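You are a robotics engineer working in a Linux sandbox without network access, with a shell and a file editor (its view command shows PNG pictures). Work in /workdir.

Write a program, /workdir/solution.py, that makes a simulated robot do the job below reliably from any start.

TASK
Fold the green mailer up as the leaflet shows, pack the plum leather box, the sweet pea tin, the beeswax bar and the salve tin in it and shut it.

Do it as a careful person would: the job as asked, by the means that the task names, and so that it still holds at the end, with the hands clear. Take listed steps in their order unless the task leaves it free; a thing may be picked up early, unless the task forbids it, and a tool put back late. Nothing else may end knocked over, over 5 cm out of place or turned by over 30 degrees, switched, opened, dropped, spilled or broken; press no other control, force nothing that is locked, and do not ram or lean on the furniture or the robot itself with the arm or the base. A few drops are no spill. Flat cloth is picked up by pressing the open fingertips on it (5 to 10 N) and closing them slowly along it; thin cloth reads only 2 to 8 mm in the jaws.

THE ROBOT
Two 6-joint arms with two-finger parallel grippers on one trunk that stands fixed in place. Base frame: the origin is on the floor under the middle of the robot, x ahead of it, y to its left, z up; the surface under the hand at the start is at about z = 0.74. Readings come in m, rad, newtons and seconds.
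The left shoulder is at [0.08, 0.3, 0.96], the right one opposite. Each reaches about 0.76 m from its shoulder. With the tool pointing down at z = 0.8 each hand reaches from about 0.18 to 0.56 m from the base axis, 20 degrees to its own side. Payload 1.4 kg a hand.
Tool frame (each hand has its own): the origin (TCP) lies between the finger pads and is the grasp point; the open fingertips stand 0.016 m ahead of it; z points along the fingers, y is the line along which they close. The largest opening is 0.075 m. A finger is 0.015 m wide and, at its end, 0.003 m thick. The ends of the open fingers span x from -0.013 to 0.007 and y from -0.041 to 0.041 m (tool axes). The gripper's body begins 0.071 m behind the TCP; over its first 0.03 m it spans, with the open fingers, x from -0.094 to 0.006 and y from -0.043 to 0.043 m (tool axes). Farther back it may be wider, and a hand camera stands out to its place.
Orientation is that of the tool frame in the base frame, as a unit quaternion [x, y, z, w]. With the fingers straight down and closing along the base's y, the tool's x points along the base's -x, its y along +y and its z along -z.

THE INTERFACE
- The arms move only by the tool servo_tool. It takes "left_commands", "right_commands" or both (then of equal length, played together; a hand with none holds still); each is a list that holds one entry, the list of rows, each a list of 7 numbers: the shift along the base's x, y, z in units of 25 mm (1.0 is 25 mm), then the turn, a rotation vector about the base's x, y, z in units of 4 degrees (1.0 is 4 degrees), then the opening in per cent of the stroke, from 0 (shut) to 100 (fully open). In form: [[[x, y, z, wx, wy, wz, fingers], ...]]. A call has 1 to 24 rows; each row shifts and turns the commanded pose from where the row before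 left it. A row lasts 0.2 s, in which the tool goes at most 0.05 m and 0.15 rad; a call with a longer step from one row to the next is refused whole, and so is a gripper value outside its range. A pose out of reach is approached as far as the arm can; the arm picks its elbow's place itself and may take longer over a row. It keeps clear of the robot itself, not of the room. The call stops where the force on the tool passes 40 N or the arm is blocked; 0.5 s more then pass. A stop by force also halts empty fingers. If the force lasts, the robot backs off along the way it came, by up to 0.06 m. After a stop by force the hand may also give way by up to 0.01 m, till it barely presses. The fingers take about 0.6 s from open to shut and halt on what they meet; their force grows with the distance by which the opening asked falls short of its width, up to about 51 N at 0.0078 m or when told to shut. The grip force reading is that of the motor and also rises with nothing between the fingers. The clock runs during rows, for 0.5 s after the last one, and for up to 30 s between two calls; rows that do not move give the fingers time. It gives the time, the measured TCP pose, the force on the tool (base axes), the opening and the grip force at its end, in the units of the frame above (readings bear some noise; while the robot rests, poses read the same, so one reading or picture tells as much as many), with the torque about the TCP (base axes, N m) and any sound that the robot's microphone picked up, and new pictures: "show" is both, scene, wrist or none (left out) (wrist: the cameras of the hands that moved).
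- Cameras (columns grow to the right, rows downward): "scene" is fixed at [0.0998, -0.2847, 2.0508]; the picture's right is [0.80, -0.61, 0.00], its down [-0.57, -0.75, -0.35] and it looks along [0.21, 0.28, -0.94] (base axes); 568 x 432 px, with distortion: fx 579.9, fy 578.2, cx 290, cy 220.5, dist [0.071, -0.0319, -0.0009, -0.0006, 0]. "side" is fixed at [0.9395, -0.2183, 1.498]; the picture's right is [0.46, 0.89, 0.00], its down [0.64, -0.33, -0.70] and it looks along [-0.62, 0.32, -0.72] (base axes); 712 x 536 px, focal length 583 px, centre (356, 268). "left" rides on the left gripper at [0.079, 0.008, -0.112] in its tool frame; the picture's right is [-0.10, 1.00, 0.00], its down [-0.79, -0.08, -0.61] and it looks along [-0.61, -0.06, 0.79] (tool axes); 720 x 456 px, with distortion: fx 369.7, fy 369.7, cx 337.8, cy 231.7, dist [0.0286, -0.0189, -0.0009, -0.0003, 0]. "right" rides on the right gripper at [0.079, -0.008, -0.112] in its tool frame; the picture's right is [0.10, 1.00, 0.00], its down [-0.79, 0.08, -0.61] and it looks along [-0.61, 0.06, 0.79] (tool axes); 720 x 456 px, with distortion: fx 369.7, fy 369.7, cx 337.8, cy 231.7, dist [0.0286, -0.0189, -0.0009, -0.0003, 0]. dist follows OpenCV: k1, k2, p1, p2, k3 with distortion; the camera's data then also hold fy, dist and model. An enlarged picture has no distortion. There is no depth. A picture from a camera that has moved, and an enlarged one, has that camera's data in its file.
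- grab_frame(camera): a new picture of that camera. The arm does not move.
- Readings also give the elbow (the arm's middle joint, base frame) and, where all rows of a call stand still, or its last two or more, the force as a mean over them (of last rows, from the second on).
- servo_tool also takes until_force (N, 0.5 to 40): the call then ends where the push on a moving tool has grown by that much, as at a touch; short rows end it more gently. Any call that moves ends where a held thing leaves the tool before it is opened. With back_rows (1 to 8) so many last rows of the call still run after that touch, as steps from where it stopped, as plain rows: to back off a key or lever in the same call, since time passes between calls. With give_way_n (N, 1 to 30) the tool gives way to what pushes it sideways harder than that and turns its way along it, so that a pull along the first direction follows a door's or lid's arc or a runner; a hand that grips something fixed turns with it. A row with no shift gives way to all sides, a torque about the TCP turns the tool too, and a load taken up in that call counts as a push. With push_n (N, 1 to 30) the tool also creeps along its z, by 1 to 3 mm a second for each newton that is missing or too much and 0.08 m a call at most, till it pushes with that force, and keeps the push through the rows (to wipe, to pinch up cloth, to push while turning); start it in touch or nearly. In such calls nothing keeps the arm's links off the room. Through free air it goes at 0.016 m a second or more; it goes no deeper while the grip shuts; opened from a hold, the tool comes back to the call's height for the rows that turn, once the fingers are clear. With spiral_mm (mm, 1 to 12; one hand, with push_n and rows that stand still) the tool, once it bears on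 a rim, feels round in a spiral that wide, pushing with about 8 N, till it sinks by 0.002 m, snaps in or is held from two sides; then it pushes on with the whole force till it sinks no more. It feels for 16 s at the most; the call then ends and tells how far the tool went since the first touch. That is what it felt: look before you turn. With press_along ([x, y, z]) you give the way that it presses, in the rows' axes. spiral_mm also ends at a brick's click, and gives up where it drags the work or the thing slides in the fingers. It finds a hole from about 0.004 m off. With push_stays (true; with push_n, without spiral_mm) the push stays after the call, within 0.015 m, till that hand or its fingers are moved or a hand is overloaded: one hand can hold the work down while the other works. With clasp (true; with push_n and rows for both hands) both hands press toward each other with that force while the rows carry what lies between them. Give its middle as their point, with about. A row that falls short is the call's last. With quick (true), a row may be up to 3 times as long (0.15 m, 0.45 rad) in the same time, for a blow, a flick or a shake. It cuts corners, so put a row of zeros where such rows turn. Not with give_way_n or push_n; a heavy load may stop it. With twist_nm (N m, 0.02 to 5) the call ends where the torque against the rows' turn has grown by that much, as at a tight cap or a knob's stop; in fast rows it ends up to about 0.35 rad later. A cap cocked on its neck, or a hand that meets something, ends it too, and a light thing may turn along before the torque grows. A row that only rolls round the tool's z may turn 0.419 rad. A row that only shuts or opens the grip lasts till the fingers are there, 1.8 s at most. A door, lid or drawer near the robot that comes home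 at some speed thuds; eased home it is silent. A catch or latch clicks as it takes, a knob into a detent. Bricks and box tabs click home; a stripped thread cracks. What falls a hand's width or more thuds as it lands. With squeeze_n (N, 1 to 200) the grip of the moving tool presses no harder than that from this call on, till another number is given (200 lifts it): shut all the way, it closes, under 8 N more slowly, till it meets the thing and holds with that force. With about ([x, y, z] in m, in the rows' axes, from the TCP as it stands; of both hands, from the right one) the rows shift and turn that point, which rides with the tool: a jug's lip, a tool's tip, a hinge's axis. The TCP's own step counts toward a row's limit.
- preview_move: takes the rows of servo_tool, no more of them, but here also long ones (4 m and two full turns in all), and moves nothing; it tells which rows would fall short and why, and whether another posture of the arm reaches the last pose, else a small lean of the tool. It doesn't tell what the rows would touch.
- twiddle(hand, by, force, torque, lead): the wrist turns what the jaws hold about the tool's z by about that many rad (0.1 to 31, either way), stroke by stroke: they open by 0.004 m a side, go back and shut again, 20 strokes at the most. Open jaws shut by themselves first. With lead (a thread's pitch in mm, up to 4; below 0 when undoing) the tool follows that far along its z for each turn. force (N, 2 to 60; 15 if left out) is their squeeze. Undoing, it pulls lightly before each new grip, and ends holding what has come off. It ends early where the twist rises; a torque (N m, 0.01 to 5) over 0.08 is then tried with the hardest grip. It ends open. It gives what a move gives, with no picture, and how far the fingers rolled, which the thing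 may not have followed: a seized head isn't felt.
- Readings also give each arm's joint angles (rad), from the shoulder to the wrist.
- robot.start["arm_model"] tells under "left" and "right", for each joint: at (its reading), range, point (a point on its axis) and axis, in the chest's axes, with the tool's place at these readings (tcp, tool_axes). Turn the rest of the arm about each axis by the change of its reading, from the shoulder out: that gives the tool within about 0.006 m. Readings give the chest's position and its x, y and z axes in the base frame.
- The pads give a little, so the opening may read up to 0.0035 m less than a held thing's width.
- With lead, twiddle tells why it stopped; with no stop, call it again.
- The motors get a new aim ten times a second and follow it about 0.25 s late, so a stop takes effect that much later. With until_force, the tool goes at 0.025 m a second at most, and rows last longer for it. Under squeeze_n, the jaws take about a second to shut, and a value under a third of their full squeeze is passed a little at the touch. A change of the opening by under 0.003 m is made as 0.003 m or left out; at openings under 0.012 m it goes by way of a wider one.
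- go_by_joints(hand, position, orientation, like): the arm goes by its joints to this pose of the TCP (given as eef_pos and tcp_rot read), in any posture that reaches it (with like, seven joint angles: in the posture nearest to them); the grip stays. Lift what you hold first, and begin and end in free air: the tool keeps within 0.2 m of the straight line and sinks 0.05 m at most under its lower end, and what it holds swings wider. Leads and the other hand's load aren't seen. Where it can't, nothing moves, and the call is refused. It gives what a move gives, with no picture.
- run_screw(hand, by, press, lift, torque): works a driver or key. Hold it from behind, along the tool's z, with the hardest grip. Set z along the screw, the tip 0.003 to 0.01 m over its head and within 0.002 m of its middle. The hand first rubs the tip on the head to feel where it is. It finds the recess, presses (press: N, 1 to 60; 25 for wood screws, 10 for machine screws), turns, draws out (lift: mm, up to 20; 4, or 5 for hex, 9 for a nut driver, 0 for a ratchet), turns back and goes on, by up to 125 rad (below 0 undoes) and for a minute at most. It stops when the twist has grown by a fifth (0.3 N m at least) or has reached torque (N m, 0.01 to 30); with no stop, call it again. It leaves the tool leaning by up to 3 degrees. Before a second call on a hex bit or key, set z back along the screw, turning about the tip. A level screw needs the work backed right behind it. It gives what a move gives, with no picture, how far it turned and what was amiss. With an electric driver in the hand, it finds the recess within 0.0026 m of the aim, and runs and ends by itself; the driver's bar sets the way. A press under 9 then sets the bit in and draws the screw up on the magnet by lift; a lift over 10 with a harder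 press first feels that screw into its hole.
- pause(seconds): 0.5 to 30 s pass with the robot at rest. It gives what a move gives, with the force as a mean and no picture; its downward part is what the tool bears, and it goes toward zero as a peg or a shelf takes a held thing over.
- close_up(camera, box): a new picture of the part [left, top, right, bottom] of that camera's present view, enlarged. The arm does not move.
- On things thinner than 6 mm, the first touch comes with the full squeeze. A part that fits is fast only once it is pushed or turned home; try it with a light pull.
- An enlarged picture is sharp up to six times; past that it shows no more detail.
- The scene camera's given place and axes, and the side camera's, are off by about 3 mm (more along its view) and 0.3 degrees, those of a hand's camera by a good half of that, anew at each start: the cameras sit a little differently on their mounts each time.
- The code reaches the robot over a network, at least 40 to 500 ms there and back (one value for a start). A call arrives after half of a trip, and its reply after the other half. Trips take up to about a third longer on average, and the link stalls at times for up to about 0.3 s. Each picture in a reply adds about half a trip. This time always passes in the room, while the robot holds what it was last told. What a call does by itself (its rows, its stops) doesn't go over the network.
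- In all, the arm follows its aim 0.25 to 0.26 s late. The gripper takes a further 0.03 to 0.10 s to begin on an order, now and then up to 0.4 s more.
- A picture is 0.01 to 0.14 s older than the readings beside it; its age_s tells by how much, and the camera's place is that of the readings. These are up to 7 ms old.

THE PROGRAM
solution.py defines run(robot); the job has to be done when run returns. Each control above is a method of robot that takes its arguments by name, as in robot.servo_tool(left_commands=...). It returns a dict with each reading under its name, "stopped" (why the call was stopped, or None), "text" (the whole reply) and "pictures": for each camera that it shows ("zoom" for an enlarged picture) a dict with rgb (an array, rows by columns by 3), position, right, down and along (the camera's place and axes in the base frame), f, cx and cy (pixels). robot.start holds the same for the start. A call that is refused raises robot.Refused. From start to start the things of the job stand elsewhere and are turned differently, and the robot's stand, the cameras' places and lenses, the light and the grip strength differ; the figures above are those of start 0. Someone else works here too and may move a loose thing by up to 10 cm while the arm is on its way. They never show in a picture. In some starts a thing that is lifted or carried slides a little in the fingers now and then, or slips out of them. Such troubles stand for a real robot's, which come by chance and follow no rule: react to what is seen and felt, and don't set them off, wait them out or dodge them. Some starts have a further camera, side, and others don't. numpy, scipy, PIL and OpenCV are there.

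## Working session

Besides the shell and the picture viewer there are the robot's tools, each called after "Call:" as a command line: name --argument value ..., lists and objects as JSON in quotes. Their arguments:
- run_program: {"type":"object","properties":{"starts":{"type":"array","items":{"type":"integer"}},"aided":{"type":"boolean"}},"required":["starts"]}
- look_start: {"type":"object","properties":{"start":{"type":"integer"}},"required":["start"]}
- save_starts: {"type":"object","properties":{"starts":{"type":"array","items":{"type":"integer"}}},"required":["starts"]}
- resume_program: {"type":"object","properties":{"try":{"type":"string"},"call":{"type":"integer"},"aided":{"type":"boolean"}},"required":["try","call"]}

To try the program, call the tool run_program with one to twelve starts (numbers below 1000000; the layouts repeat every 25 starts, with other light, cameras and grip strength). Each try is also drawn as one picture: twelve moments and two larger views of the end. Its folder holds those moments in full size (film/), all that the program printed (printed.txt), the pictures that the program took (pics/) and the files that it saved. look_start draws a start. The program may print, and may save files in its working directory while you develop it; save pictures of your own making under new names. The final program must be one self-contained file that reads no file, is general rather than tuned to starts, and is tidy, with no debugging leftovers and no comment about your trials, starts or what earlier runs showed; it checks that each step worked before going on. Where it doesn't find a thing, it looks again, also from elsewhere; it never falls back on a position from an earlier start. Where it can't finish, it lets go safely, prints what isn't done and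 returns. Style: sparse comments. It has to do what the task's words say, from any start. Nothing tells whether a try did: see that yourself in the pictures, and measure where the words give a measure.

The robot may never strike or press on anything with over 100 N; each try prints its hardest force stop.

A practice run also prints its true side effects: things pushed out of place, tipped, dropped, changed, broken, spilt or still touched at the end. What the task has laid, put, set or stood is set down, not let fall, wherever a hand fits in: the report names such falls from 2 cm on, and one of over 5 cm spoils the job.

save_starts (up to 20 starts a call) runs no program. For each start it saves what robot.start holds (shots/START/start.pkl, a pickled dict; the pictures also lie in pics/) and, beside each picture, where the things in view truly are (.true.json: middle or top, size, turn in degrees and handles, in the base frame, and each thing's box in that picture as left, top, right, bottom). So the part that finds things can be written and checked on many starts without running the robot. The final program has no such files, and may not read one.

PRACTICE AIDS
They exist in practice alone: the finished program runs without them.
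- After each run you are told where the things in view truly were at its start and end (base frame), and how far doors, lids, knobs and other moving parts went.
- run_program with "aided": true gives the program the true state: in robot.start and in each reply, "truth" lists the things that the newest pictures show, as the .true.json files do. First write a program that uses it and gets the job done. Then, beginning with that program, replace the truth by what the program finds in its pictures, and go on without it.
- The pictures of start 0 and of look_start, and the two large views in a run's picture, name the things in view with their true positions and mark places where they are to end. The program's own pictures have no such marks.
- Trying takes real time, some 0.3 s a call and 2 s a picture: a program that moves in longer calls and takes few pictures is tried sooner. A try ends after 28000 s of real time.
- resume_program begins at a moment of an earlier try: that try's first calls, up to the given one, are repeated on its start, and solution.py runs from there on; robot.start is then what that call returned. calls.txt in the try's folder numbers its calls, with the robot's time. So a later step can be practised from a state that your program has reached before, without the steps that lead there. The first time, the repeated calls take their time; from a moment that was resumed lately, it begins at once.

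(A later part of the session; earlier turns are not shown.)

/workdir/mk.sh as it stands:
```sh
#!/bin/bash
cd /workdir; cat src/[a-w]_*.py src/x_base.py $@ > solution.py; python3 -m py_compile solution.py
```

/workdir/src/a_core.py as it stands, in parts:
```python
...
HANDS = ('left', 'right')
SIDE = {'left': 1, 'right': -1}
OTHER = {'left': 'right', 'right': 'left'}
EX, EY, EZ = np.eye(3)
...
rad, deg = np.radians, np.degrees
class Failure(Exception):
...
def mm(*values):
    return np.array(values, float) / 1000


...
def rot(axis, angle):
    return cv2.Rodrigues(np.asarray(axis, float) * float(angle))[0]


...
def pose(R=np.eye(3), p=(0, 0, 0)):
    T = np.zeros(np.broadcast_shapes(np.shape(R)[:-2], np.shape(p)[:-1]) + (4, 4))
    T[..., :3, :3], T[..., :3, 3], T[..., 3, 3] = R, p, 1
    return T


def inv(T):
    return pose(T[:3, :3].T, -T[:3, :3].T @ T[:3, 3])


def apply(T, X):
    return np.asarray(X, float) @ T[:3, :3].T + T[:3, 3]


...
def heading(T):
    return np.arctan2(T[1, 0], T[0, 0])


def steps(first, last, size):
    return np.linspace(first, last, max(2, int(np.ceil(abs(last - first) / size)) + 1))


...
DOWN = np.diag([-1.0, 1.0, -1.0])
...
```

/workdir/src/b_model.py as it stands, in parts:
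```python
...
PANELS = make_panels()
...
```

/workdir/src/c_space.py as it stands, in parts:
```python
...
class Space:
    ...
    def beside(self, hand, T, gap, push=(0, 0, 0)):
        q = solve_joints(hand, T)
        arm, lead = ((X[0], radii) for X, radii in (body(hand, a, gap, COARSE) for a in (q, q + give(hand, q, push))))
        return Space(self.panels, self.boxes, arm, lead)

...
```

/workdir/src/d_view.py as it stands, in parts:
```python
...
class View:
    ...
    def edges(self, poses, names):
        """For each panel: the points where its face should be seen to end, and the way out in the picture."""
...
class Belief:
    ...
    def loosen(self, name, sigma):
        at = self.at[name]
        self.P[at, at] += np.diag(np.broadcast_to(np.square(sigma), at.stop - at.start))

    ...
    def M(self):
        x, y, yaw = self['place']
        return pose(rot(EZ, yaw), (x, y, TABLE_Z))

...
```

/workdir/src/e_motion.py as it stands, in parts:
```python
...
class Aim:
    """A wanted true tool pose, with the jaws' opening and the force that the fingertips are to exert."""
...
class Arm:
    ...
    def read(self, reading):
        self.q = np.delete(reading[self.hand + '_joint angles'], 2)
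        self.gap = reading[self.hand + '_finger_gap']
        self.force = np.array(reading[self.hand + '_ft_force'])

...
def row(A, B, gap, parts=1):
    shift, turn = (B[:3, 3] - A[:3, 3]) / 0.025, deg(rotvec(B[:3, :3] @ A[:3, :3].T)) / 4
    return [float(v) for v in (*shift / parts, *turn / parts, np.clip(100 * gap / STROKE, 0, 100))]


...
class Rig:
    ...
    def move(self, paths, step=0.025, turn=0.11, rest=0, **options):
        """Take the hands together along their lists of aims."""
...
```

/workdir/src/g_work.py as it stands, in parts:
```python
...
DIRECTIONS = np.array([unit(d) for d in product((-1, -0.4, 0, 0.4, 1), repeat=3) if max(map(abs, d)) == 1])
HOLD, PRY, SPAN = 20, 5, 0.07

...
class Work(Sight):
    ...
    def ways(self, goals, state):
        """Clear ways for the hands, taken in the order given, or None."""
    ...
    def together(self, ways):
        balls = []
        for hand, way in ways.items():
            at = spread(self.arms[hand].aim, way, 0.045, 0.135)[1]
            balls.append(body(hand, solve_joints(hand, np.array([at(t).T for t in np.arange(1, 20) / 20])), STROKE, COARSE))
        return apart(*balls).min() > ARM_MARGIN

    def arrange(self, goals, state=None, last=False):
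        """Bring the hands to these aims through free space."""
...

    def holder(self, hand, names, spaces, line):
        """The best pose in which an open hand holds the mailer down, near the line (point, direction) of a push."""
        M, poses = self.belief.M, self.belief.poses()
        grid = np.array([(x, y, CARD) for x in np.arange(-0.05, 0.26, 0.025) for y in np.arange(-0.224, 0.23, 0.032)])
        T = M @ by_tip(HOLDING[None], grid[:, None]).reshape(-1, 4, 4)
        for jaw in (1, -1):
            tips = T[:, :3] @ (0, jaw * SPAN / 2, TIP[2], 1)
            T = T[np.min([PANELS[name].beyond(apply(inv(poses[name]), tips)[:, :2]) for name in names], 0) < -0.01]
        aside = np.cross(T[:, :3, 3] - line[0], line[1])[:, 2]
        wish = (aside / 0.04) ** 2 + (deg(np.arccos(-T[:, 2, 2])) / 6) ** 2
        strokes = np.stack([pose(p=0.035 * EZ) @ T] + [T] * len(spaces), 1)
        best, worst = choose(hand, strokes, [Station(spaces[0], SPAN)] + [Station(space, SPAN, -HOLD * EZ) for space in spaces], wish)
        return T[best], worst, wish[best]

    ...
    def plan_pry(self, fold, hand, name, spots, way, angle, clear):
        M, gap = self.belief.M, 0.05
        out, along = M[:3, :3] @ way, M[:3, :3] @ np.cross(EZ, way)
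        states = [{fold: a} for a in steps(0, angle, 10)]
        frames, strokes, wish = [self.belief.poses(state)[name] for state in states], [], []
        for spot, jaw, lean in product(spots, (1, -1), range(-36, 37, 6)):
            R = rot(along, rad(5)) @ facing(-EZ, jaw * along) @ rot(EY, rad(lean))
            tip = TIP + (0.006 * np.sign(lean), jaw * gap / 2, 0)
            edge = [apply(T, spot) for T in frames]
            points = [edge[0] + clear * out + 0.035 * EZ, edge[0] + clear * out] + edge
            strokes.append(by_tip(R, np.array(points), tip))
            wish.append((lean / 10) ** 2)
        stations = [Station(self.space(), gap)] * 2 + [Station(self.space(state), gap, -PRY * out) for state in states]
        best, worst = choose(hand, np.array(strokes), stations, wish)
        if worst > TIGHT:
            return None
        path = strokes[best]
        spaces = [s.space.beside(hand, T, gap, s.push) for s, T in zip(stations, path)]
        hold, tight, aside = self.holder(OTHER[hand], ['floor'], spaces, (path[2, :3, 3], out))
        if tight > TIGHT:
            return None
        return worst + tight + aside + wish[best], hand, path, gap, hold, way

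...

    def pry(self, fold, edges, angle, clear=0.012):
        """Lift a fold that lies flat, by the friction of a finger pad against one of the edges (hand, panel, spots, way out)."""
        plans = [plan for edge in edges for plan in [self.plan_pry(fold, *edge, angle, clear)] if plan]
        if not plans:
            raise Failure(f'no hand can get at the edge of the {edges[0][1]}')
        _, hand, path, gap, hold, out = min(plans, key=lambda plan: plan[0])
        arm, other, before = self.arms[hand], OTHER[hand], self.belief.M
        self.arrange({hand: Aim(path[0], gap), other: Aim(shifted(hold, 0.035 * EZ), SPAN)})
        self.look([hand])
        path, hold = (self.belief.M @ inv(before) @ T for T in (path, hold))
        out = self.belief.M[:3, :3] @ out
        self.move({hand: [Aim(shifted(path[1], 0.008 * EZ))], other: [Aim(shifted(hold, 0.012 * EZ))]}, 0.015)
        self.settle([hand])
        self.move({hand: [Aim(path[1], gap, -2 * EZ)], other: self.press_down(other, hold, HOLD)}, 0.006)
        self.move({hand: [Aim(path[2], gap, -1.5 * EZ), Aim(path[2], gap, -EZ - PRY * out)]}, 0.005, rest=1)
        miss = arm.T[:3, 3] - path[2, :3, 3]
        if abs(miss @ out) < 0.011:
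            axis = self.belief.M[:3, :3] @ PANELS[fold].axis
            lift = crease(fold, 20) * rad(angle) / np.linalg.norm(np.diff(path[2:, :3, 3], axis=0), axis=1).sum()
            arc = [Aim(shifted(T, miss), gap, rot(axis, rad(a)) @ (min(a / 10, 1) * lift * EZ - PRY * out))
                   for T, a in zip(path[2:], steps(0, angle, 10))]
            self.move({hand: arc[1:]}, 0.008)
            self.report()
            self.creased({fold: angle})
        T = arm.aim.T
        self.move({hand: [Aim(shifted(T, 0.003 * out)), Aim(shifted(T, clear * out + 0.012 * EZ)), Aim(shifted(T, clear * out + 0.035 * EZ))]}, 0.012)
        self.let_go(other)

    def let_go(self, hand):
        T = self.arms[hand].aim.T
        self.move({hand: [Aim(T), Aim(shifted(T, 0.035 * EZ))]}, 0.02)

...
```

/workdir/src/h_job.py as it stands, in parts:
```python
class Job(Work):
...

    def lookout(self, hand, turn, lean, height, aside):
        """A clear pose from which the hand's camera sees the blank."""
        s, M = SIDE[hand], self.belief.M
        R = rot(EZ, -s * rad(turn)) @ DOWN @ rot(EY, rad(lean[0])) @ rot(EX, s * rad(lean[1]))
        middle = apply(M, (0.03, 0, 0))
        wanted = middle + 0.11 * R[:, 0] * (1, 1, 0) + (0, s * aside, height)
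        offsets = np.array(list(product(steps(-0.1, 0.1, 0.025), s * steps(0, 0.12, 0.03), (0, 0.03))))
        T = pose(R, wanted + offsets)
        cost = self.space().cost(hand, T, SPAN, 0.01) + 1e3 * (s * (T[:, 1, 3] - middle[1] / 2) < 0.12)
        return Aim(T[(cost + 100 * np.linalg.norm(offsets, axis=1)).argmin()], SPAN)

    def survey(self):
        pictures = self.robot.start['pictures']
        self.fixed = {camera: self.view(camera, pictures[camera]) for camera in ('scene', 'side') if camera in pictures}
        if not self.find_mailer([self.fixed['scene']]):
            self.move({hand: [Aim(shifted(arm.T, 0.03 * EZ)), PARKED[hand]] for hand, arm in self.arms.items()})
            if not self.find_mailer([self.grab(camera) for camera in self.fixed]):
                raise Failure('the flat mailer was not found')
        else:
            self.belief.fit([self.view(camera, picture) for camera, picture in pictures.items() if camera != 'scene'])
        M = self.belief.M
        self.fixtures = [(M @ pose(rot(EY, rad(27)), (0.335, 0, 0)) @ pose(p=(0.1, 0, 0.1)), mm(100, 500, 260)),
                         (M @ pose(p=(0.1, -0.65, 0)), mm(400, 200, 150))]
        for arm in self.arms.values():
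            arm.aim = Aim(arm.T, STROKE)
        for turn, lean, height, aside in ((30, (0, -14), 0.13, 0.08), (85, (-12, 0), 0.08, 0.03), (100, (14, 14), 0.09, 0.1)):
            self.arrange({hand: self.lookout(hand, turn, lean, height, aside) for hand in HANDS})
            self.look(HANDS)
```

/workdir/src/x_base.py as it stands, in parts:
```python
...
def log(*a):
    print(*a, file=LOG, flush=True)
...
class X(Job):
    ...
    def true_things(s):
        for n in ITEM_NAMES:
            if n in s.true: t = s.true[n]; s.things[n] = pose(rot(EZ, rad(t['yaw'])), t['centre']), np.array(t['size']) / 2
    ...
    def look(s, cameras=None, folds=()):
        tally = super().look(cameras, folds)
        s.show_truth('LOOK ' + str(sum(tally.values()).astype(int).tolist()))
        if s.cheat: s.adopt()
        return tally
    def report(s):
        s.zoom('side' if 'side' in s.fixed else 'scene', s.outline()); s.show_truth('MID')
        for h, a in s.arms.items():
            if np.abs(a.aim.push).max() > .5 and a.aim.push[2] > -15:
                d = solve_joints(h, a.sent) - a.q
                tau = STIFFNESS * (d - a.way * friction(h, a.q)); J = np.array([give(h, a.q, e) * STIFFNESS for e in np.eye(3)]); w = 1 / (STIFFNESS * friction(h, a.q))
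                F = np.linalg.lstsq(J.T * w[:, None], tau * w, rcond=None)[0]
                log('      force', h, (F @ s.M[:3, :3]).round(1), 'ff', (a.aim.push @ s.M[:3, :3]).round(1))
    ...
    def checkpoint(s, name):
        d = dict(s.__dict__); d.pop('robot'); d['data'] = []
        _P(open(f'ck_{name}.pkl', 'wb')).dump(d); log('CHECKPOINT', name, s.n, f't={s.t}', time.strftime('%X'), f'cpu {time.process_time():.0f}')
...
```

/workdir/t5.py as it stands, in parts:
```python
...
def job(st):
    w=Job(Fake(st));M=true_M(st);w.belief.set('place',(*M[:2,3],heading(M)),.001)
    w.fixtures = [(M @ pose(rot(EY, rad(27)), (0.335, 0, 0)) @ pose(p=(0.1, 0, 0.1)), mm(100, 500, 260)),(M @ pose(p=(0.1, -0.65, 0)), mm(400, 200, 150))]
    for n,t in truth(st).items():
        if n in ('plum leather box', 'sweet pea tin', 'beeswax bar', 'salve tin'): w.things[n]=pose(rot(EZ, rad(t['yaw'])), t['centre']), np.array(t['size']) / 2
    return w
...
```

Call:
run_program --starts '[2,3,5,9]' --aided true

```text
start 2: the program ran to its end; ended at 52 s after 39 calls; force stops 0; side effects: none; picture: runs/020_start2/film.png
truly, at the start (base frame, m): green mailer middle [0.376, 0.053, 0.741], turned -93.0 degrees; plum leather box middle [0.579, -0.196, 0.749], turned 85.0 degrees; green mailer inside top [0.38, 0.053, 0.743], turned -93.0 degrees; sweet pea tin middle [0.381, 0.348, 0.748], turned 174.0 degrees; beeswax bar middle [0.437, 0.411, 0.748], turned 12.0 degrees; salve tin middle [0.448, -0.283, 0.749], turned 20.0 degrees; green mailer right outer wall middle [0.369, -0.089, 0.741], turned to 0.0 degrees (shut 90.0, open 0.0); green mailer right front ear middle [0.27, -0.076, 0.741], turned to -0.0 degrees (shut 90.0, open 0.0); green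 mailer right wall top middle [0.367, -0.126, 0.741], turned to 0.0 degrees (shut 90.0, open 0.0); green mailer right inner wall middle [0.365, -0.163, 0.741], turned to 0.0 degrees (shut 90.0, open 0.0); green mailer right back ear middle [0.468, -0.087, 0.741], turned to 0.0 degrees (shut 90.0, open 0.0); green mailer front wall middle [0.276, 0.058, 0.741], turned to 0.0 degrees (shut 90.0, open 0.0); green mailer left front ear middle [0.284, 0.193, 0.741], turned to -0.0 degrees (shut 90.0, open 0.0); green mailer left outer wall middle [0.384, 0.196, 0.741], turned to 0.0 degrees (shut 90.0, open 0.0); green mailer left wall top middle [0.386, 0.233, 0.741], turned to 0.0 degrees (shut 90.0, open 0.0); green mailer back wall middle [0.477, 0.048, 0.741], turned to -0.0 degrees (shut 90.0, open 0.0)
truly, at the end (base frame, m): green mailer middle [0.377, 0.053, 0.741], turned -93.0 degrees; plum leather box middle [0.579, -0.196, 0.749], turned 85.0 degrees; green mailer inside top [0.381, 0.053, 0.743], turned -93.0 degrees; sweet pea tin middle [0.381, 0.348, 0.748], turned 174.0 degrees; beeswax bar middle [0.437, 0.411, 0.748], turned 12.0 degrees; salve tin middle [0.448, -0.283, 0.749], turned 20.0 degrees; green mailer back wall middle [0.477, 0.048, 0.742], turned to 0.0 degrees (shut 90.0, open 0.0); green mailer right back ear middle [0.468, -0.087, 0.742], turned to 0.0 degrees (shut 90.0, open 0.0); green mailer right outer wall middle [0.368, -0.089, 0.742], turned to 0.0 degrees (shut 90.0, open 0.0); green mailer left lid wing middle [0.584, 0.164, 0.742], turned to 0.8 degrees (shut 90.0, open 0.0); green mailer left back ear middle [0.483, 0.182, 0.742], turned to 0.0 degrees (shut 90.0, open 0.0); green mailer right wall top middle [0.366, -0.126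, 0.742], turned to -0.0 degrees (shut 90.0, open 0.0); green mailer lid middle [0.576, 0.042, 0.742], turned to -0.0 degrees (shut 90.0, open 0.0); green mailer front wall middle [0.276, 0.059, 0.742], turned to 0.0 degrees (shut 90.0, open 0.0); green mailer right lid wing middle [0.57, -0.081, 0.742], turned to 0.0 degrees (shut 90.0, open 0.0); green mailer right front ear middle [0.27, -0.076, 0.742], turned to 0.0 degrees (shut 90.0, open 0.0)
truly, parts that move: green mailer right outer wall turns from 90 (shut) to 0 (open) degrees: 0 at the start, 0 to 0 on the way, 0 at the end; green mailer right front ear turns from 90 (shut) to 0 (open) degrees: -0 at the start, -0 to -0 on the way, 0 at the end; green mailer right wall top turns from 90 (shut) to 0 (open) degrees: 0 at the start, 0 to 0 on the way, -0 at the end; green mailer right inner wall turns from 90 (shut) to 0 (open) degrees: 0 at the start, 0 to 0 on the way, 0 at the end; green mailer right back ear turns from 90 (shut) to 0 (open) degrees: 0 at the start, 0 to 0 on the way, 0 at the end; green mailer front wall turns from 90 (shut) to 0 (open) degrees: 0 at the start, 0 to 0 on the way, 0 at the end; green mailer left front ear turns from 90 (shut) to 0 (open) degrees: -0 at the start, -0 to -0 on the way, -0 at the end; green mailer left outer wall turns from 90 (shut) to 0 (open) degrees: 0 at the start, 0 to 0 on the way, 0 at the end

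start 3: the program ran to its end; ended at 46 s after 39 calls; force stops 0; side effects: none; picture: runs/020_start3/film.png
truly, at the start (base frame, m): green mailer middle [0.345, 0.069, 0.741], turned -101.0 degrees; plum leather box middle [0.273, -0.259, 0.749], turned 51.0 degrees; green mailer inside top [0.349, 0.068, 0.743], turned -101.0 degrees; sweet pea tin middle [0.563, 0.361, 0.748], turned 32.0 degrees; beeswax bar middle [0.267, 0.359, 0.748], turned 65.0 degrees; salve tin middle [0.377, -0.264, 0.749], turned -146.0 degrees; green mailer right front ear middle [0.223, -0.045, 0.741], turned to -0.0 degrees (shut 90.0, open 0.0); green mailer right outer wall middle [0.319, -0.071, 0.741], turned to 0.0 degrees (shut 90.0, open 0.0); green mailer left outer wall middle [0.372, 0.209, 0.741], turned to 0.0 degrees (shut 90.0, open 0.0); green mailer left front ear middle [0.273, 0.22, 0.741], turned to -0.0 degrees (shut 90.0, open 0.0); green mailer right wall top middle [0.312, -0.108, 0.741], turned to 0.0 degrees (shut 90.0, open 0.0); green mailer left wall top middle [0.379, 0.245, 0.741], turned to 0.0 degrees (shut 90.0, open 0.0); green mailer right inner wall middle [0.305, -0.144, 0.741], turned to 0.0 degrees (shut 90.0, open 0.0); green mailer left inner wall middle [0.386, 0.282, 0.741], turned to 0.0 degrees (shut 90.0, open 0.0); green mailer front wall middle [0.247, 0.088, 0.741], turned to 0.0 degrees (shut 90.0, open 0.0); green mailer left back ear middle [0.468, 0.183, 0.741], turned to 0.0 degrees (shut 90.0, open 0.0)
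truly, at the end (base frame, m): green mailer middle [0.346, 0.069, 0.741], turned -101.0 degrees; plum leather box middle [0.273, -0.259, 0.749], turned 51.0 degrees; green mailer inside top [0.35, 0.068, 0.743], turned -101.0 degrees; sweet pea tin middle [0.563, 0.361, 0.748], turned 32.0 degrees; beeswax bar middle [0.267, 0.359, 0.748], turned 65.0 degrees; salve tin middle [0.377, -0.264, 0.749], turned -146.0 degrees; green mailer back wall middle [0.445, 0.05, 0.742], turned to 0.0 degrees (shut 90.0, open 0.0); green mailer left outer wall middle [0.372, 0.209, 0.742], turned to 0.0 degrees (shut 90.0, open 0.0); green mailer left back ear middle [0.468, 0.183, 0.742], turned to 0.0 degrees (shut 90.0, open 0.0); green mailer right lid wing middle [0.52, -0.089, 0.742], turned to 1.4 degrees (shut 90.0, open 0.0); green mailer right back ear middle [0.418, -0.082, 0.742], turned to 0.0 degrees (shut 90.0, open 0.0); green mailer front wall middle [0.247, 0.087, 0.742], turned to 0.0 degrees (shut 90.0, open 0.0); green mailer left wall top middle [0.379, 0.245, 0.742], turned to -0.0 degrees (shut 90.0, open 0.0); green mailer lid middle [0.542, 0.032, 0.742], turned to -0.0 degrees (shut 90.0, open 0.0); green mailer left front ear middle [0.273, 0.22, 0.742], turned to 0.0 degrees (shut 90.0, open 0.0); green mailer left lid wing middle [0.565, 0.152, 0.742], turned to 0.0 degrees (shut 90.0, open 0.0)
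truly, parts that move: green mailer right front ear turns from 90 (shut) to 0 (open) degrees: -0 at the start, -0 to -0 on the way, -0 at the end; green mailer right outer wall turns from 90 (shut) to 0 (open) degrees: 0 at the start, 0 to 0 on the way, 0 at the end; green mailer left outer wall turns from 90 (shut) to 0 (open) degrees: 0 at the start, 0 to 0 on the way, 0 at the end; green mailer left front ear turns from 90 (shut) to 0 (open) degrees: -0 at the start, -0 to -0 on the way, 0 at the end; green mailer right wall top turns from 90 (shut) to 0 (open) degrees: 0 at the start, 0 to 0 on the way, 0 at the end; green mailer left wall top turns from 90 (shut) to 0 (open) degrees: 0 at the start, 0 to 0 on the way, -0 at the end; green mailer right inner wall turns from 90 (shut) to 0 (open) degrees: 0 at the start, 0 to 0 on the way, 0 at the end; green mailer left inner wall turns from 90 (shut) to 0 (open) degrees: 0 at the start, 0 to 0 on the way, 0 at the end

start 5: the program ran to its end; ended at 44 s after 39 calls; force stops 0; side effects: none; picture: runs/020_start5/film.png
truly, at the start (base frame, m): green mailer middle [0.435, -0.029, 0.741], turned -87.0 degrees; plum leather box middle [0.317, -0.266, 0.749], turned 168.0 degrees; green mailer inside top [0.439, -0.029, 0.743], turned -87.0 degrees; sweet pea tin middle [0.622, 0.295, 0.748], turned -74.0 degrees; beeswax bar middle [0.33, 0.32, 0.748], turned 165.0 degrees; salve tin middle [0.59, -0.34, 0.749], turned -118.0 degrees; green mailer right front ear middle [0.343, -0.169, 0.741], turned to -0.0 degrees (shut 90.0, open 0.0); green mailer right wall top middle [0.444, -0.209, 0.741], turned to 0.0 degrees (shut 90.0, open 0.0); green mailer right outer wall middle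 [0.442, -0.172, 0.741], turned to 0.0 degrees (shut 90.0, open 0.0); green mailer right inner wall middle [0.446, -0.246, 0.741], turned to 0.0 degrees (shut 90.0, open 0.0); green mailer left front ear middle [0.329, 0.1, 0.741], turned to -0.0 degrees (shut 90.0, open 0.0); green mailer left outer wall middle [0.427, 0.113, 0.741], turned to 0.0 degrees (shut 90.0, open 0.0); green mailer left wall top middle [0.425, 0.15, 0.741], turned to 0.0 degrees (shut 90.0, open 0.0); green mailer front wall middle [0.335, -0.035, 0.741], turned to 0.0 degrees (shut 90.0, open 0.0); green mailer right back ear middle [0.541, -0.159, 0.741], turned to 0.0 degrees (shut 90.0, open 0.0); green mailer left inner wall middle [0.423, 0.187, 0.741], turned to 0.0 degrees (shut 90.0, open 0.0)
truly, at the end (base frame, m): green mailer middle [0.435, -0.029, 0.741], turned -87.0 degrees; plum leather box middle [0.317, -0.266, 0.749], turned 168.0 degrees; green mailer inside top [0.439, -0.029, 0.743], turned -87.0 degrees; sweet pea tin middle [0.622, 0.295, 0.748], turned -74.0 degrees; beeswax bar middle [0.33, 0.32, 0.748], turned 165.0 degrees; salve tin middle [0.59, -0.34, 0.749], turned -118.0 degrees; green mailer back wall middle [0.535, -0.024, 0.742], turned to 0.0 degrees (shut 90.0, open 0.0); green mailer right back ear middle [0.541, -0.159, 0.742], turned to 0.0 degrees (shut 90.0, open 0.0); green mailer left lid wing middle [0.629, 0.104, 0.742], turned to -0.1 degrees (shut 90.0, open 0.0); green mailer left back ear middle [0.527, 0.111, 0.742], turned to 0.0 degrees (shut 90.0, open 0.0); green mailer right outer wall middle [0.442, -0.172, 0.742], turned to 0.0 degrees (shut 90.0, open 0.0); green mailer lid middle [0.634, -0.019, 0.742], turned to 0.0 degrees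 (shut 90.0, open 0.0); green mailer right wall top middle [0.444, -0.209, 0.742], turned to -0.0 degrees (shut 90.0, open 0.0); green mailer front wall middle [0.335, -0.035, 0.742], turned to 0.0 degrees (shut 90.0, open 0.0); green mailer right lid wing middle [0.642, -0.141, 0.742], turned to 0.0 degrees (shut 90.0, open 0.0); green mailer left outer wall middle [0.427, 0.113, 0.742], turned to 0.0 degrees (shut 90.0, open 0.0)
truly, parts that move: green mailer right front ear turns from 90 (shut) to 0 (open) degrees: -0 at the start, -0 to -0 on the way, 0 at the end; green mailer right wall top turns from 90 (shut) to 0 (open) degrees: 0 at the start, 0 to 0 on the way, -0 at the end; green mailer right outer wall turns from 90 (shut) to 0 (open) degrees: 0 at the start, 0 to 0 on the way, 0 at the end; green mailer right inner wall turns from 90 (shut) to 0 (open) degrees: 0 at the start, 0 to 0 on the way, 0 at the end; green mailer left front ear turns from 90 (shut) to 0 (open) degrees: -0 at the start, -0 to -0 on the way, 0 at the end; green mailer left outer wall turns from 90 (shut) to 0 (open) degrees: 0 at the start, 0 to 0 on the way, 0 at the end; green mailer left wall top turns from 90 (shut) to 0 (open) degrees: 0 at the start, 0 to 0 on the way, -0 at the end; green mailer front wall turns from 90 (shut) to 0 (open) degrees: 0 at the start, 0 to 0 on the way, 0 at the end

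start 9: the program ran to its end; ended at 4 s after 1 calls; force stops 0; side effects: none; picture: runs/020_start9/film.png
truly, at the start (base frame, m): green mailer middle [0.378, -0.022, 0.741], turned -75.0 degrees; plum leather box middle [0.583, -0.204, 0.749], turned -156.0 degrees; green mailer inside top [0.382, -0.021, 0.743], turned -75.0 degrees; sweet pea tin middle [0.564, 0.289, 0.748], turned 128.0 degrees; beeswax bar middle [0.404, 0.32, 0.748], turned -41.0 degrees; salve tin middle [0.308, -0.31, 0.749], turned -7.0 degrees; green mailer left wall top middle [0.331, 0.152, 0.741], turned to 0.0 degrees (shut 90.0, open 0.0); green mailer right front ear middle [0.318, -0.178, 0.741], turned to -0.0 degrees (shut 90.0, open 0.0); green mailer left inner wall middle [0.321, 0.187, 0.741], turned to 0.0 degrees (shut 90.0, open 0.0); green mailer left outer wall middle [0.341, 0.116, 0.741], turned to 0.0 degrees (shut 90.0, open 0.0); green mailer left back ear middle [0.439, 0.134, 0.741], turned to 0.0 degrees (shut 90.0, open 0.0); green mailer front wall middle [0.282, -0.048, 0.741], turned to 0.0 degrees (shut 90.0, open 0.0); green mailer right outer wall middle [0.416, -0.159, 0.741], turned to 0.0 degrees (shut 90.0, open 0.0); green mailer right wall top middle [0.426, -0.195, 0.741], turned to 0.0 degrees (shut 90.0, open 0.0); green mailer left front ear middle [0.247, 0.082, 0.741], turned to -0.0 degrees (shut 90.0, open 0.0); green mailer right inner wall middle [0.435, -0.231, 0.741], turned to 0.0 degrees (shut 90.0, open 0.0)
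truly, at the end (base frame, m): green mailer middle [0.378, -0.022, 0.741], turned -75.0 degrees; plum leather box middle [0.583, -0.204, 0.749], turned -156.0 degrees; green mailer inside top [0.382, -0.021, 0.743], turned -75.0 degrees; sweet pea tin middle [0.564, 0.289, 0.748], turned 128.0 degrees; beeswax bar middle [0.404, 0.32, 0.748], turned -41.0 degrees; salve tin middle [0.308, -0.31, 0.749], turned -7.0 degrees; green mailer left inner wall middle [0.321, 0.187, 0.741], turned to 0.0 degrees (shut 90.0, open 0.0); green mailer right front ear middle [0.318, -0.178, 0.741], turned to -0.0 degrees (shut 90.0, open 0.0); green mailer right inner wall middle [0.435, -0.231, 0.741], turned to 0.0 degrees (shut 90.0, open 0.0); green mailer left wall top middle [0.331, 0.152, 0.741], turned to 0.0 degrees (shut 90.0, open 0.0); green mailer right wall top middle [0.426, -0.195, 0.741], turned to 0.0 degrees (shut 90.0, open 0.0); green mailer right outer wall middle [0.416, -0.159, 0.741], turned to 0.0 degrees (shut 90.0, open 0.0); green mailer left outer wall middle [0.341, 0.116, 0.741], turned to 0.0 degrees (shut 90.0, open 0.0); green mailer left back ear middle [0.439, 0.134, 0.741], turned to 0.0 degrees (shut 90.0, open 0.0); green mailer left front ear middle [0.247, 0.082, 0.741], turned to -0.0 degrees (shut 90.0, open 0.0); green mailer front wall middle [0.282, -0.048, 0.741], turned to 0.0 degrees (shut 90.0, open 0.0)
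truly, parts that move: green mailer left wall top turns from 90 (shut) to 0 (open) degrees: 0 at the start, 0 to 0 on the way, 0 at the end; green mailer right front ear turns from 90 (shut) to 0 (open) degrees: -0 at the start, -0 to -0 on the way, -0 at the end; green mailer left inner wall turns from 90 (shut) to 0 (open) degrees: 0 at the start, 0 to 0 on the way, 0 at the end; green mailer left outer wall turns from 90 (shut) to 0 (open) degrees: 0 at the start, 0 to 0 on the way, 0 at the end; green mailer left back ear turns from 90 (shut) to 0 (open) degrees: 0 at the start, 0 to 0 on the way, 0 at the end; green mailer front wall turns from 90 (shut) to 0 (open) degrees: 0 at the start, 0 to 0 on the way, 0 at the end; green mailer right outer wall turns from 90 (shut) to 0 (open) degrees: 0 at the start, 0 to 0 on the way, 0 at the end; green mailer right wall top turns from 90 (shut) to 0 (open) degrees: 0 at the start, 0 to 0 on the way, 0 at the end
```

```bash
cd /workdir; for d in runs/02[0-3]*; do echo == $d; cut -c1-200 $d/log.txt; done
```

```text
== runs/020_start2
wall clock 18:25:36
1 3s l [-80, 135, 112] e[-9, 2, -2] F[1, 1, 2] g70 r [-61, -173, 113] e[-5, 0, -1] F[0, -1, 2] g70  
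   LOOK [513, 409] 3 3s dM [0.3, -3.3] -0.1  
4 7s l [10, 138, 62] e[-4, 4, -2] F[-5, 0, 0] g70 r [26, -169, 62] e[-3, -5, -2] F[0, 0, 2] g70  
   LOOK [602, 420] 6 7s dM [2.3, -3.8] -0.1  
7 10s l [37, 206, 69] e[3, -4, -6] F[-6, 2, 1] g70 r [58, -203, 68] e[2, 5, -6] F[-5, -4, 0] g70  
   LOOK [297, 231] 9 10s dM [2.6, -4.0] -0.2  
CHECKPOINT survey 9 t=10.3 18:26:05 cpu 3
{'left': (array([ 0. , -0.1,  0.8, -0.3,  0.2, -2.2]), array([0.2, 0.3, 0.4, 0.3, 0.1, 0.3])), 'right': (array([-0. ,  0. ,  0.8, -0.8, -1.4,  2.2]), array([0.2, 0.3, 0.4, 0.3, 0.1, 0.3]))}
10 16s l [191, 146, 31] e[-3, 3, -4] F[-10, 2, 1] g50 r [48, -34, 35] e[-2, -2, -3] F[-7, -8, 0] g70  
   LOOK [80, 79] 11 16s dM [-0.4, -3.5] -0.6  
12 18s l [189, 144, 4] e[-5, 2, -5] F[0, 0, 1] g50 r [47, -33, 12] e[-3, -1, -3] F[1, 1, 2] g70  
13 19s l [194, 140, 7] e[0, -2, -2] F[-3, 0, -2] g50  
14 20s l [194, 143, 12] e[0, 1, 4] F[7, -2, -1] g50  
15 22s l [191, 143, 1] e[-3, 1, 0] F[-1, -1, 6] g50 r [46, -36, -2] e[-4, -4, -5] F[2, 2, 23] g70  
16 23s l [189, 125, 1] e[-5, -5, 0] F[-5, 5, 4] g50  
17 26s l [164, 94, 83] e[-2, -29, 5] F[9, -2, 1] g50  
   MID 18 26s dM [-0.4, -3.5] -0.6  
      force left [-0.2 -0.6  1. ] ff [-0.7 -5.   1. ]
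19 29s l [167, 136, 112] e[1, -1, -1] F[-1, 0, -3] g50  
20 30s r [52, -29, 38] e[2, 2, 0] F[-1, -1, -1] g70  
   LOOK [930, 816] 24 30s dM [1.0, -3.8] -0.3  
CHECKPOINT pry 24 t=30.4 18:27:06 cpu 4
25 35s l [183, 140, 23] e[-10, -2, -13] F[-10, 0, -2] g50 r [49, -32, 36] e[0, 0, -2] F[7, 6, -1] g70  
   LOOK [93, 86] 26 35s dM [-0.6, -3.0] -0.4  
27 37s l [190, 140, 4] e[-4, -2, -5] F[1, -1, 3] g50 r [47, -33, 10] e[-3, -1, -5] F[2, 1, 2] g70  
28 38s l [197, 142, 10] e[3, 0, 1] F[0, 0, -2] g50  
29 39s l [196, 144, 10] e[2, 1, 1] F[7, -2, -1] g50  
30 41s l [191, 144, -1] e[-3, 2, -2] F[2, -1, 8] g50 r [45, -35, -3] e[-4, -3, -6] F[-1, 0, 23] g70  
31 43s l [191, 125, 0] e[-3, -5, 0] F[-12, 7, 3] g50  
32 46s l [165, 94, 82] e[-3, -30, 5] F[9, -2, 0] g50  
   MID 33 46s dM [1.0, 0.1] 0.0  Lwing:1
      force left [-0.2 -0.6  1.2] ff [-0.7 -5.   1. ]
34 48s l [170, 136, 111] e[2, -1, -1] F[-1, -1, -3] g50  
35 50s r [53, -28, 39] e[3, 3, 1] F[0, -1, -2] g70  
   LOOK [908, 805] 39 50s dM [1.2, -3.0] 0.0  Lwing:1
CHECKPOINT pry 39 t=49.8 18:28:03 cpu 5
END 18:28:03 cpu 5
== runs/020_start3
wall clock 18:25:36
1 3s l [-93, 116, 118] e[-5, -2, 3] F[1, 0, 0] g70 r [-36, -187, 112] e[-6, -3, -2] F[0, 1, 2] g70  
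   LOOK [530, 422] 3 3s dM [-7.6, 0.1] 0.2  
4 6s l [-10, 132, 64] e[-5, 2, -1] F[-4, 1, 0] g70 r [49, -168, 63] e[-4, -5, -2] F[-1, 0, 3] g70  
   LOOK [586, 439] 6 6s dM [-6.5, 0.2] 0.4  
7 9s l [5, 206, 70] e[1, -2, -5] F[-5, 1, 1] g70 r [88, -196, 70] e[1, 6, -4] F[-4, -3, -1] g70  
   LOOK [277, 181] 9 9s dM [-9.2, 2.6] 0.5  
CHECKPOINT survey 9 t=9.3 18:26:04 cpu 3
{'left': (array([ 0.6, -1.4,  2.1, -5.2, -1.6, -1.7]), array([0.3, 0.3, 0.4, 0.3, 0.1, 0.4])), 'right': (array([-0.4,  2.3, -1.5,  0.7,  1.5, -7.3]), array([0.2, 0.3, 0.4, 0.3, 0.1, 0.4]))}
10 15s l [47, 30, 35] e[-3, -2, -3] F[-6, 4, 1] g70 r [193, -145, 34] e[-1, -3, -3] F[-6, -2, 1] g50  
   LOOK [86, 80] 11 15s dM [-8.3, 6.0] 1.5  
12 16s l [46, 32, 13] e[-4, 0, -1] F[1, 0, 1] g70 r [188, -145, 6] e[-5, -3, -4] F[-1, 0, 2] g50  
13 17s r [191, -143, 4] e[-3, -1, -5] F[8, 3, -3] g50  
14 18s r [195, -142, 11] e[1, 0, 1] F[8, 2, -1] g50  
15 20s l [47, 31, 3] e[-3, -1, 0] F[2, 0, 26] g70 r [188, -146, -5] e[-5, -4, -7] F[0, 0, 3] g50  
16 21s r [188, -125, -3] e[-6, 5, -5] F[-3, -4, 1] g50  
17 24s r [167, -93, 82] e[2, 30, 8] F[7, 3, 1] g50  
   MID 18 24s dM [-8.3, 6.0] 1.5  
      force right [-0.9 -0.5  3.3] ff [-0.7  5.   1. ]
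19 26s r [166, -137, 106] e[2, -1, -3] F[0, 0, -2] g50  
20 28s l [51, 28, 41] e[1, -3, 4] F[0, 0, -2] g70  
   LOOK [986, 829] 24 28s dM [-7.9, 4.9] 1.0  
CHECKPOINT pry 24 t=27.8 18:27:03 cpu 4
25 32s l [46, 32, 36] e[-4, 0, -2] F[4, -4, -1] g70 r [184, -147, 28] e[-9, -5, -9] F[-8, -3, -1] g50  
   LOOK [89, 72] 26 32s dM [-5.9, 3.1] 1.4  
27 33s l [43, 32, 11] e[-6, 0, -4] F[0, 0, 1] g70 r [189, -143, 6] e[-4, -1, -4] F[0, 1, 1] g50  
28 34s r [194, -143, 6] e[0, -1, -4] F[7, 3, -1] g50  
29 35s r [195, -141, 9] e[1, 1, -1] F[8, 2, -2] g50  
30 37s l [47, 32, 1] e[-3, 0, -2] F[-2, 2, 23] g70 r [189, -145, -5] e[-5, -3, -7] F[2, 1, 4] g50  
31 38s r [189, -133, -4] e[-5, -3, -6] F[-8, -8, 1] g50  
32 41s r [166, -102, 82] e[1, 30, 9] F[7, 2, 0] g50  
   MID 33 41s dM [1.0, 0.2] 0.0  Rwing:1
      force right [-0.5  0.   2.5] ff [-0.7  5.   1. ]
34 43s r [167, -145, 108] e[1, 0, 0] F[0, -1, -2] g50  
35 45s l [52, 30, 39] e[2, -2, 1] F[0, 0, -2] g70  
   LOOK [1007, 838] 39 45s dM [-6.7, 4.7] 0.8  Rwing:1
CHECKPOINT pry 39 t=44.9 18:27:55 cpu 5
END 18:27:55 cpu 5
== runs/020_start5
wall clock 18:25:36
1 3s l [-58, 173, 112] e[-3, 1, -2] F[0, 1, 2] g70 r [-73, -134, 114] e[-3, 0, -1] F[0, -1, 2] g70  
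   LOOK [515, 410] 3 3s dM [6.8, 4.4] 0.3  
4 6s l [24, 138, 62] e[-3, 4, -2] F[-7, 3, 0] g70 r [11, -136, 62] e[-4, -3, -2] F[-6, -1, 1] g70  
   LOOK [611, 422] 6 6s dM [7.6, 4.2] 0.4  
7 9s l [32, 240, 72] e[1, 0, -3] F[-8, 3, 0] g70 r [36, -209, 72] e[0, 1, -3] F[-9, -3, 0] g70  
   LOOK [205, 108] 9 9s dM [7.8, 2.5] 0.3  
CHECKPOINT survey 9 t=8.8 18:26:02 cpu 3
{'left': (array([ 0.3, -0.6,  1.8, -1. , -1. ,  1.7]), array([0.2, 0.3, 0.5, 0.3, 0.1, 0.3])), 'right': (array([ 0.8,  0. ,  0.4,  1.6,  2.5, -0.8]), array([0.2, 0.3, 0.5, 0.3, 0.1, 0.3]))}
10 13s l [47, 35, 35] e[-3, 3, -3] F[-8, 6, 0] g70 r [190, -143, 30] e[-4, -1, -4] F[-7, -1, 1] g50  
   LOOK [84, 75] 11 13s dM [4.8, 1.4] 0.8  
12 15s l [45, 34, 11] e[-5, 2, -4] F[0, -1, 1] g70 r [191, -143, 3] e[-4, -1, -5] F[1, 1, 3] g50  
13 16s r [191, -142, 5] e[-3, 0, -3] F[10, 3, 0] g50  
14 16s r [198, -142, 7] e[3, 0, -1] F[0, 0, -3] g50  
15 18s l [43, 35, -1] e[-6, 3, -4] F[-2, 0, 23] g70 r [198, -142, 2] e[3, 0, 2] F[-1, 1, 7] g50  
16 20s r [197, -131, 3] e[2, -1, 3] F[-2, -6, 5] g50  
17 23s r [170, -96, 87] e[-3, 33, 7] F[11, 3, 0] g50  
   MID 18 23s dM [4.8, 1.4] 0.8  
      force right [ 0.2  0.8 -0.1] ff [-0.7  5.   1. ]
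19 25s r [175, -142, 111] e[2, 1, -4] F[-3, -1, -2] g50  
20 26s l [53, 30, 39] e[3, -2, 1] F[-1, 1, -1] g70  
   LOOK [884, 759] 24 26s dM [5.1, 2.3] 0.2  
CHECKPOINT pry 24 t=26.2 18:26:59 cpu 4
25 30s l [192, 150, 31] e[-2, 8, -4] F[-11, 4, 0] g50 r [46, -30, 34] e[-4, 2, -4] F[5, 4, -2] g70  
   LOOK [71, 70] 26 30s dM [5.1, 3.2] 0.2  
27 32s l [191, 149, 1] e[-4, 7, -6] F[0, 1, 3] g50 r [46, -30, 11] e[-4, 2, -4] F[0, 1, 3] g70  
28 32s l [192, 144, 2] e[-3, 2, -5] F[-10, 3, 1] g50  
29 33s l [198, 140, 8] e[3, -2, 0] F[-11, 5, 0] g50  
30 35s l [193, 142, 0] e[-2, 0, 1] F[1, 1, 5] g50 r [42, -32, -4] e[-8, 0, -7] F[2, 0, 21] g70  
31 36s l [192, 121, 1] e[-2, -9, 1] F[-5, 4, 4] g50  
32 40s l [168, 84, 89] e[-1, -35, 10] F[10, -4, 0] g50  
   MID 33 40s dM [0.0, 0.0] 0.0  
      force left [-0.2 -0.6 -0.3] ff [-0.7 -5.   1. ]
34 41s l [169, 132, 102] e[0, 0, -11] F[-3, 1, -3] g50  
35 43s r [52, -30, 39] e[2, 2, 1] F[-1, 0, -1] g70  
   LOOK [960, 839] 39 43s dM [5.1, 2.1] 0.4  
CHECKPOINT pry 39 t=42.9 18:27:47 cpu 5
END 18:27:47 cpu 5
== runs/020_start9
wall clock 18:25:36
1 4s l [16, 328, 173] e[-5, -1, -1] F[4, -2, 1] g40 r [-141, -248, 173] e[-4, 2, -1] F[4, 2, 1] g40  
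Traceback (most recent call last):
  File "solution.py", line 1276, in run
    try: f(robot)
         ~^^^^^^^
  File "solution.py", line 1284, in run
    x.survey(); x.checkpoint('survey')
    ~~~~~~~~^^
  File "solution.py", line 1182, in survey
    self.arrange({hand: self.lookout(hand, turn, lean, height, aside) for hand in HANDS})
    ~~~~~~~~~~~~^^^^^^^^^^^^^^^^^^^^^^^^^^^^^^^^^^^^^^^^^^^^^^^^^^^^^^^^^^^^^^^^^^^^^^^^^
  File "solution.py", line 981, in arrange
    return self.arrange(goals, state, True)
           ~~~~~~~~~~~~^^^^^^^^^^^^^^^^^^^^
  File "solution.py", line 979, in arrange
    raise Failure('there is no clear way for the hands')
<run_path>.Failure: there is no clear way for the hands

END 18:25:45 cpu 2
```

```bash
cd /workdir
python3 - <<'E'
p='/workdir/src/g_work.py';s=open(p).read()
s=s.replace("hold, tight, aside = self.holder(OTHER[hand], ['floor'], spaces, (path[2, :3, 3], out))","hold, tight, aside = self.holder(OTHER[hand], self.flat(fold), spaces, (path[2, :3, 3], out))")
s=s.replace("    def holder(",'''    def flat(self, *moving):
        """The large panels that lie on the table and stay there while these folds are made."""
        angles = self.belief.angles
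        return [name for name, panel in PANELS.items() if name.split()[-1] in ('floor', 'back', 'lid', 'outer', 'inner')
                and all(abs(angles[fold]) < 3 and fold not in moving for fold in panel.chain)]

    def holder(''')
s=s.replace("            self.move({hand: arc[1:]}, 0.008)\n","""            if STEPWISE:
                for aim in arc[1:]:
                    self.move({hand: [aim]}, 0.008)
                    self.report()
            else:
                self.move({hand: arc[1:]}, 0.008)
""")
s=s.replace("HOLD, PRY, SPAN = 20, 5, 0.07","HOLD, PRY, SPAN = 22, 9, 0.07\nSTEPWISE = False")
open(p,'w').write(s)
p='/workdir/src/h_job.py';s=open(p).read()
old=s[s.index("    def lookout("):s.index("    def survey(")]
new='''    def lookouts(self, turn, lean, height, aside):
        """Clear poses from which the hands' cameras see the blank."""
        middle, space, aims = apply(self.belief.M, (0.03, 0, 0)), self.space(), {}
        for hand, s in SIDE.items():
            R = rot(EZ, -s * rad(turn)) @ DOWN @ rot(EY, rad(lean[0])) @ rot(EX, s * rad(lean[1]))
            wanted = middle + 0.11 * R[:, 0] * (1, 1, 0) + (0, s * aside, height)
            offsets = np.array(list(product(steps(-0.1, 0.1, 0.025), s * steps(0, 0.12, 0.03), (0, 0.03))))
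            T = pose(R, wanted + offsets)
            cost = space.cost(hand, T, SPAN, 0.012) + 1e3 * (s * (T[:, 1, 3] - middle[1] / 2) < 0.12)
            aims[hand] = Aim(T[(cost + 100 * np.linalg.norm(offsets, axis=1)).argmin()], SPAN)
            space = space.beside(hand, aims[hand].T, SPAN)
        return aims

'''
s=s.replace(old,new)
s=s.replace('''        for turn, lean, height, aside in ((30, (0, -14), 0.13, 0.08), (85, (-12, 0), 0.08, 0.03), (100, (14, 14), 0.09, 0.1)):
            self.arrange({hand: self.lookout(hand, turn, lean, height, aside) for hand in HANDS})
''','''        for lookout in ((100, (10, 10), 0.1, 0.06), (30, (0, -14), 0.13, 0.08), (85, (-12, 0), 0.08, 0.03)):
            self.arrange(self.lookouts(*lookout))
''')
open(p,'w').write(s)
E
cat > t6.py <<'E'
from t5 import *
for st in range(25):
    w=job(st);M=w.belief.M;row=[];t=time.time()
    for L in ((100, (10, 10), 0.1, 0.06), (30, (0, -14), 0.13, 0.08), (85, (-12, 0), 0.08, 0.03)):
        A=w.lookouts(*L);ways=w.ways(A,None) or w.ways(dict(reversed(A.items())),None)
        row.append(bool(ways) and w.together(ways))
        for h in HANDS: w.arms[h].aim=A[h]
    for h,s in SIDE.items():
        a=w.plan_pry(h+' wing',h,h+' wing',[mm(x,s*155.2,0) for x in (200,214,228)],s*EY,50,.012)
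        row.append(a and (round(a[0]),round(deg(np.arccos(-a[2][0][2,2]))),(apply(inv(M),a[4][:3,3])*1000).round().astype(int).tolist()))
    print(st,M[:2,3],round(deg(heading(M))),row,round(time.time()-t,1))
E
python3 t6.py
```

```text
0 [0.307 0.091] 25 [np.True_, np.True_, np.True_, (8, 5, [125, -67, 18]), (20, 30, [175, 64, 19])] 0.5
1 [0.306 0.019] -25 [np.True_, np.True_, np.True_, (5, 19, [200, -64, 19]), (2, 5, [150, 32, 19])] 0.5
2 [0.376 0.053] -3 [np.True_, np.True_, np.True_, (9, 19, [125, -64, 19]), (6, 19, [150, 64, 19])] 0.5
3 [0.345 0.069] -11 [np.True_, np.True_, np.True_, (2, 13, [175, -64, 19]), (1, 8, [150, 32, 19])] 0.7
4 [ 0.302 -0.008] -4 [np.True_, np.True_, np.True_, (0, 8, [200, -64, 19]), (0, 5, [175, 32, 19])] 0.6
5 [ 0.435 -0.029] 3 [np.True_, np.True_, np.True_, (26, 30, [125, -67, 18]), (28, 30, [75, 64, 19])] 0.4
6 [0.415 0.062] 9 [np.True_, np.True_, np.True_, (17, 19, [50, -192, 19]), (33, 36, [125, 64, 19])] 0.4
7 [ 0.341 -0.006] -11 [np.True_, np.True_, np.True_, (5, 19, [200, -64, 19]), (2, 5, [150, 64, 19])] 0.6
8 [ 0.434 -0.129] -11 [np.True_, np.True_, np.True_, None, (24, 19, [47, 192, 18])] 0.1
9 [ 0.378 -0.022] 15 [np.True_, np.True_, np.True_, (3, 8, [125, -32, 19]), (11, 24, [175, 64, 19])] 0.5
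10 [ 0.371 -0.09 ] -14 [np.True_, np.True_, np.True_, (31, 36, [200, -64, 19]), (14, 5, [75, 67, 18])] 0.5
11 [0.319 0.061] 21 [np.True_, np.True_, np.True_, (4, 5, [125, -64, 19]), (11, 24, [200, 64, 19])] 0.5
12 [ 0.347 -0.072] 16 [np.True_, np.True_, np.True_, (2, 5, [150, -64, 19]), (5, 19, [200, 64, 19])] 0.6
13 [ 0.386 -0.133] 19 [np.True_, np.True_, np.True_, (6, 19, [150, -64, 19]), (17, 24, [152, 67, 18])] 0.5
14 [0.333 0.052] 2 [np.True_, np.True_, np.True_, (1, 8, [150, -64, 19]), (2, 13, [200, 64, 19])] 0.6
15 [0.312 0.016] 24 [np.True_, np.True_, np.True_, (2, 5, [150, -64, 19]), (5, 19, [200, 64, 19])] 0.5
16 [0.422 0.034] -5 [np.True_, np.True_, np.True_, (28, 30, [75, -96, 19]), (18, 24, [125, 35, 18])] 0.4
17 [0.42 0.08] 26 [np.True_, np.True_, np.True_, (18, 8, [25, -64, 19]), None] 0.2
18 [0.419 0.033] -12 [np.True_, np.True_, np.True_, (25, 30, [100, -64, 19]), (13, 19, [75, 64, 19])] 0.6
19 [ 0.34 -0.02] 5 [np.True_, np.True_, np.True_, (1, 8, [150, -64, 19]), (2, 13, [175, 64, 19])] 0.6
20 [0.453 0.027] 27 [np.True_, np.True_, np.True_, (18, 13, [48, -61, 18]), None] 0.2
21 [ 0.363 -0.022] -2 [np.True_, np.True_, np.True_, (6, 19, [150, -64, 19]), (6, 13, [125, 64, 19])] 0.6
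22 [ 0.38  -0.007] 1 [np.True_, np.True_, np.True_, (9, 19, [125, -64, 19]), (8, 19, [125, 64, 19])] 0.5
23 [0.35  0.087] -23 [np.True_, np.True_, np.True_, (5, 19, [200, -64, 19]), (2, 5, [150, 64, 19])] 0.7
24 [0.36  0.037] -22 [np.True_, np.True_, np.True_, (11, 24, [200, -64, 19]), (4, 5, [125, 32, 19])] 0.6
```

```bash
cd /workdir; python3 - <<'E'
p='/workdir/src/g_work.py';s=open(p).read()
s=s.replace('''    def pry(self, fold, edges, angle, clear=0.012):
        """Lift a fold that lies flat, by the friction of a finger pad against one of the edges (hand, panel, spots, way out)."""
        plans = [plan for edge in edges for plan in [self.plan_pry(fold, *edge, angle, clear)] if plan]
        if not plans:
            raise Failure(f'no hand can get at the edge of the {edges[0][1]}')
        _, hand, path, gap, hold, out = min(plans, key=lambda plan: plan[0])
''','''    def pry(self, edges, angle, clear=0.012):
        """Lift a flat fold by the friction of a finger pad against one of the edges (fold, hand, panel, spots, way out)."""
        plans = [(*plan, edge[0]) for edge in edges for plan in [self.plan_pry(*edge, angle, clear)] if plan]
        if not plans:
            raise Failure(f'no hand can get at the edge of the {edges[0][2]}')
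        _, hand, path, gap, hold, out, fold = min(plans, key=lambda plan: plan[0])
''')
s=s.replace("        self.let_go(other)\n\n    def let_go","        self.let_go(other)\n        return fold\n\n    def let_go")
open(p,'w').write(s)
E
cat > exp.py <<'E'
@guard
def run(robot):
    global STEPWISE
    x=X(robot); x.true_things()
    x.survey(); x.checkpoint('survey')
    STEPWISE = x.M[1,3]>.06
    log({h:(deg(x.belief[h+' joints']).round(1)) for h in HANDS})
    x.belief.loosen('place',[.003,.003,.02])
    fold=x.pry([(h+' wing',h,h+' wing',[mm(a,s*155.2,0) for a in (200,214,228)],s*EY) for h,s in SIDE.items()],50)
    x.belief.loosen('place',[.005,.005,.04]); x.belief.loosen(fold,rad(10))
    x.look(folds=[fold]); x.checkpoint('pry')
E
./mk.sh exp.py
```

```text
(no output)
```

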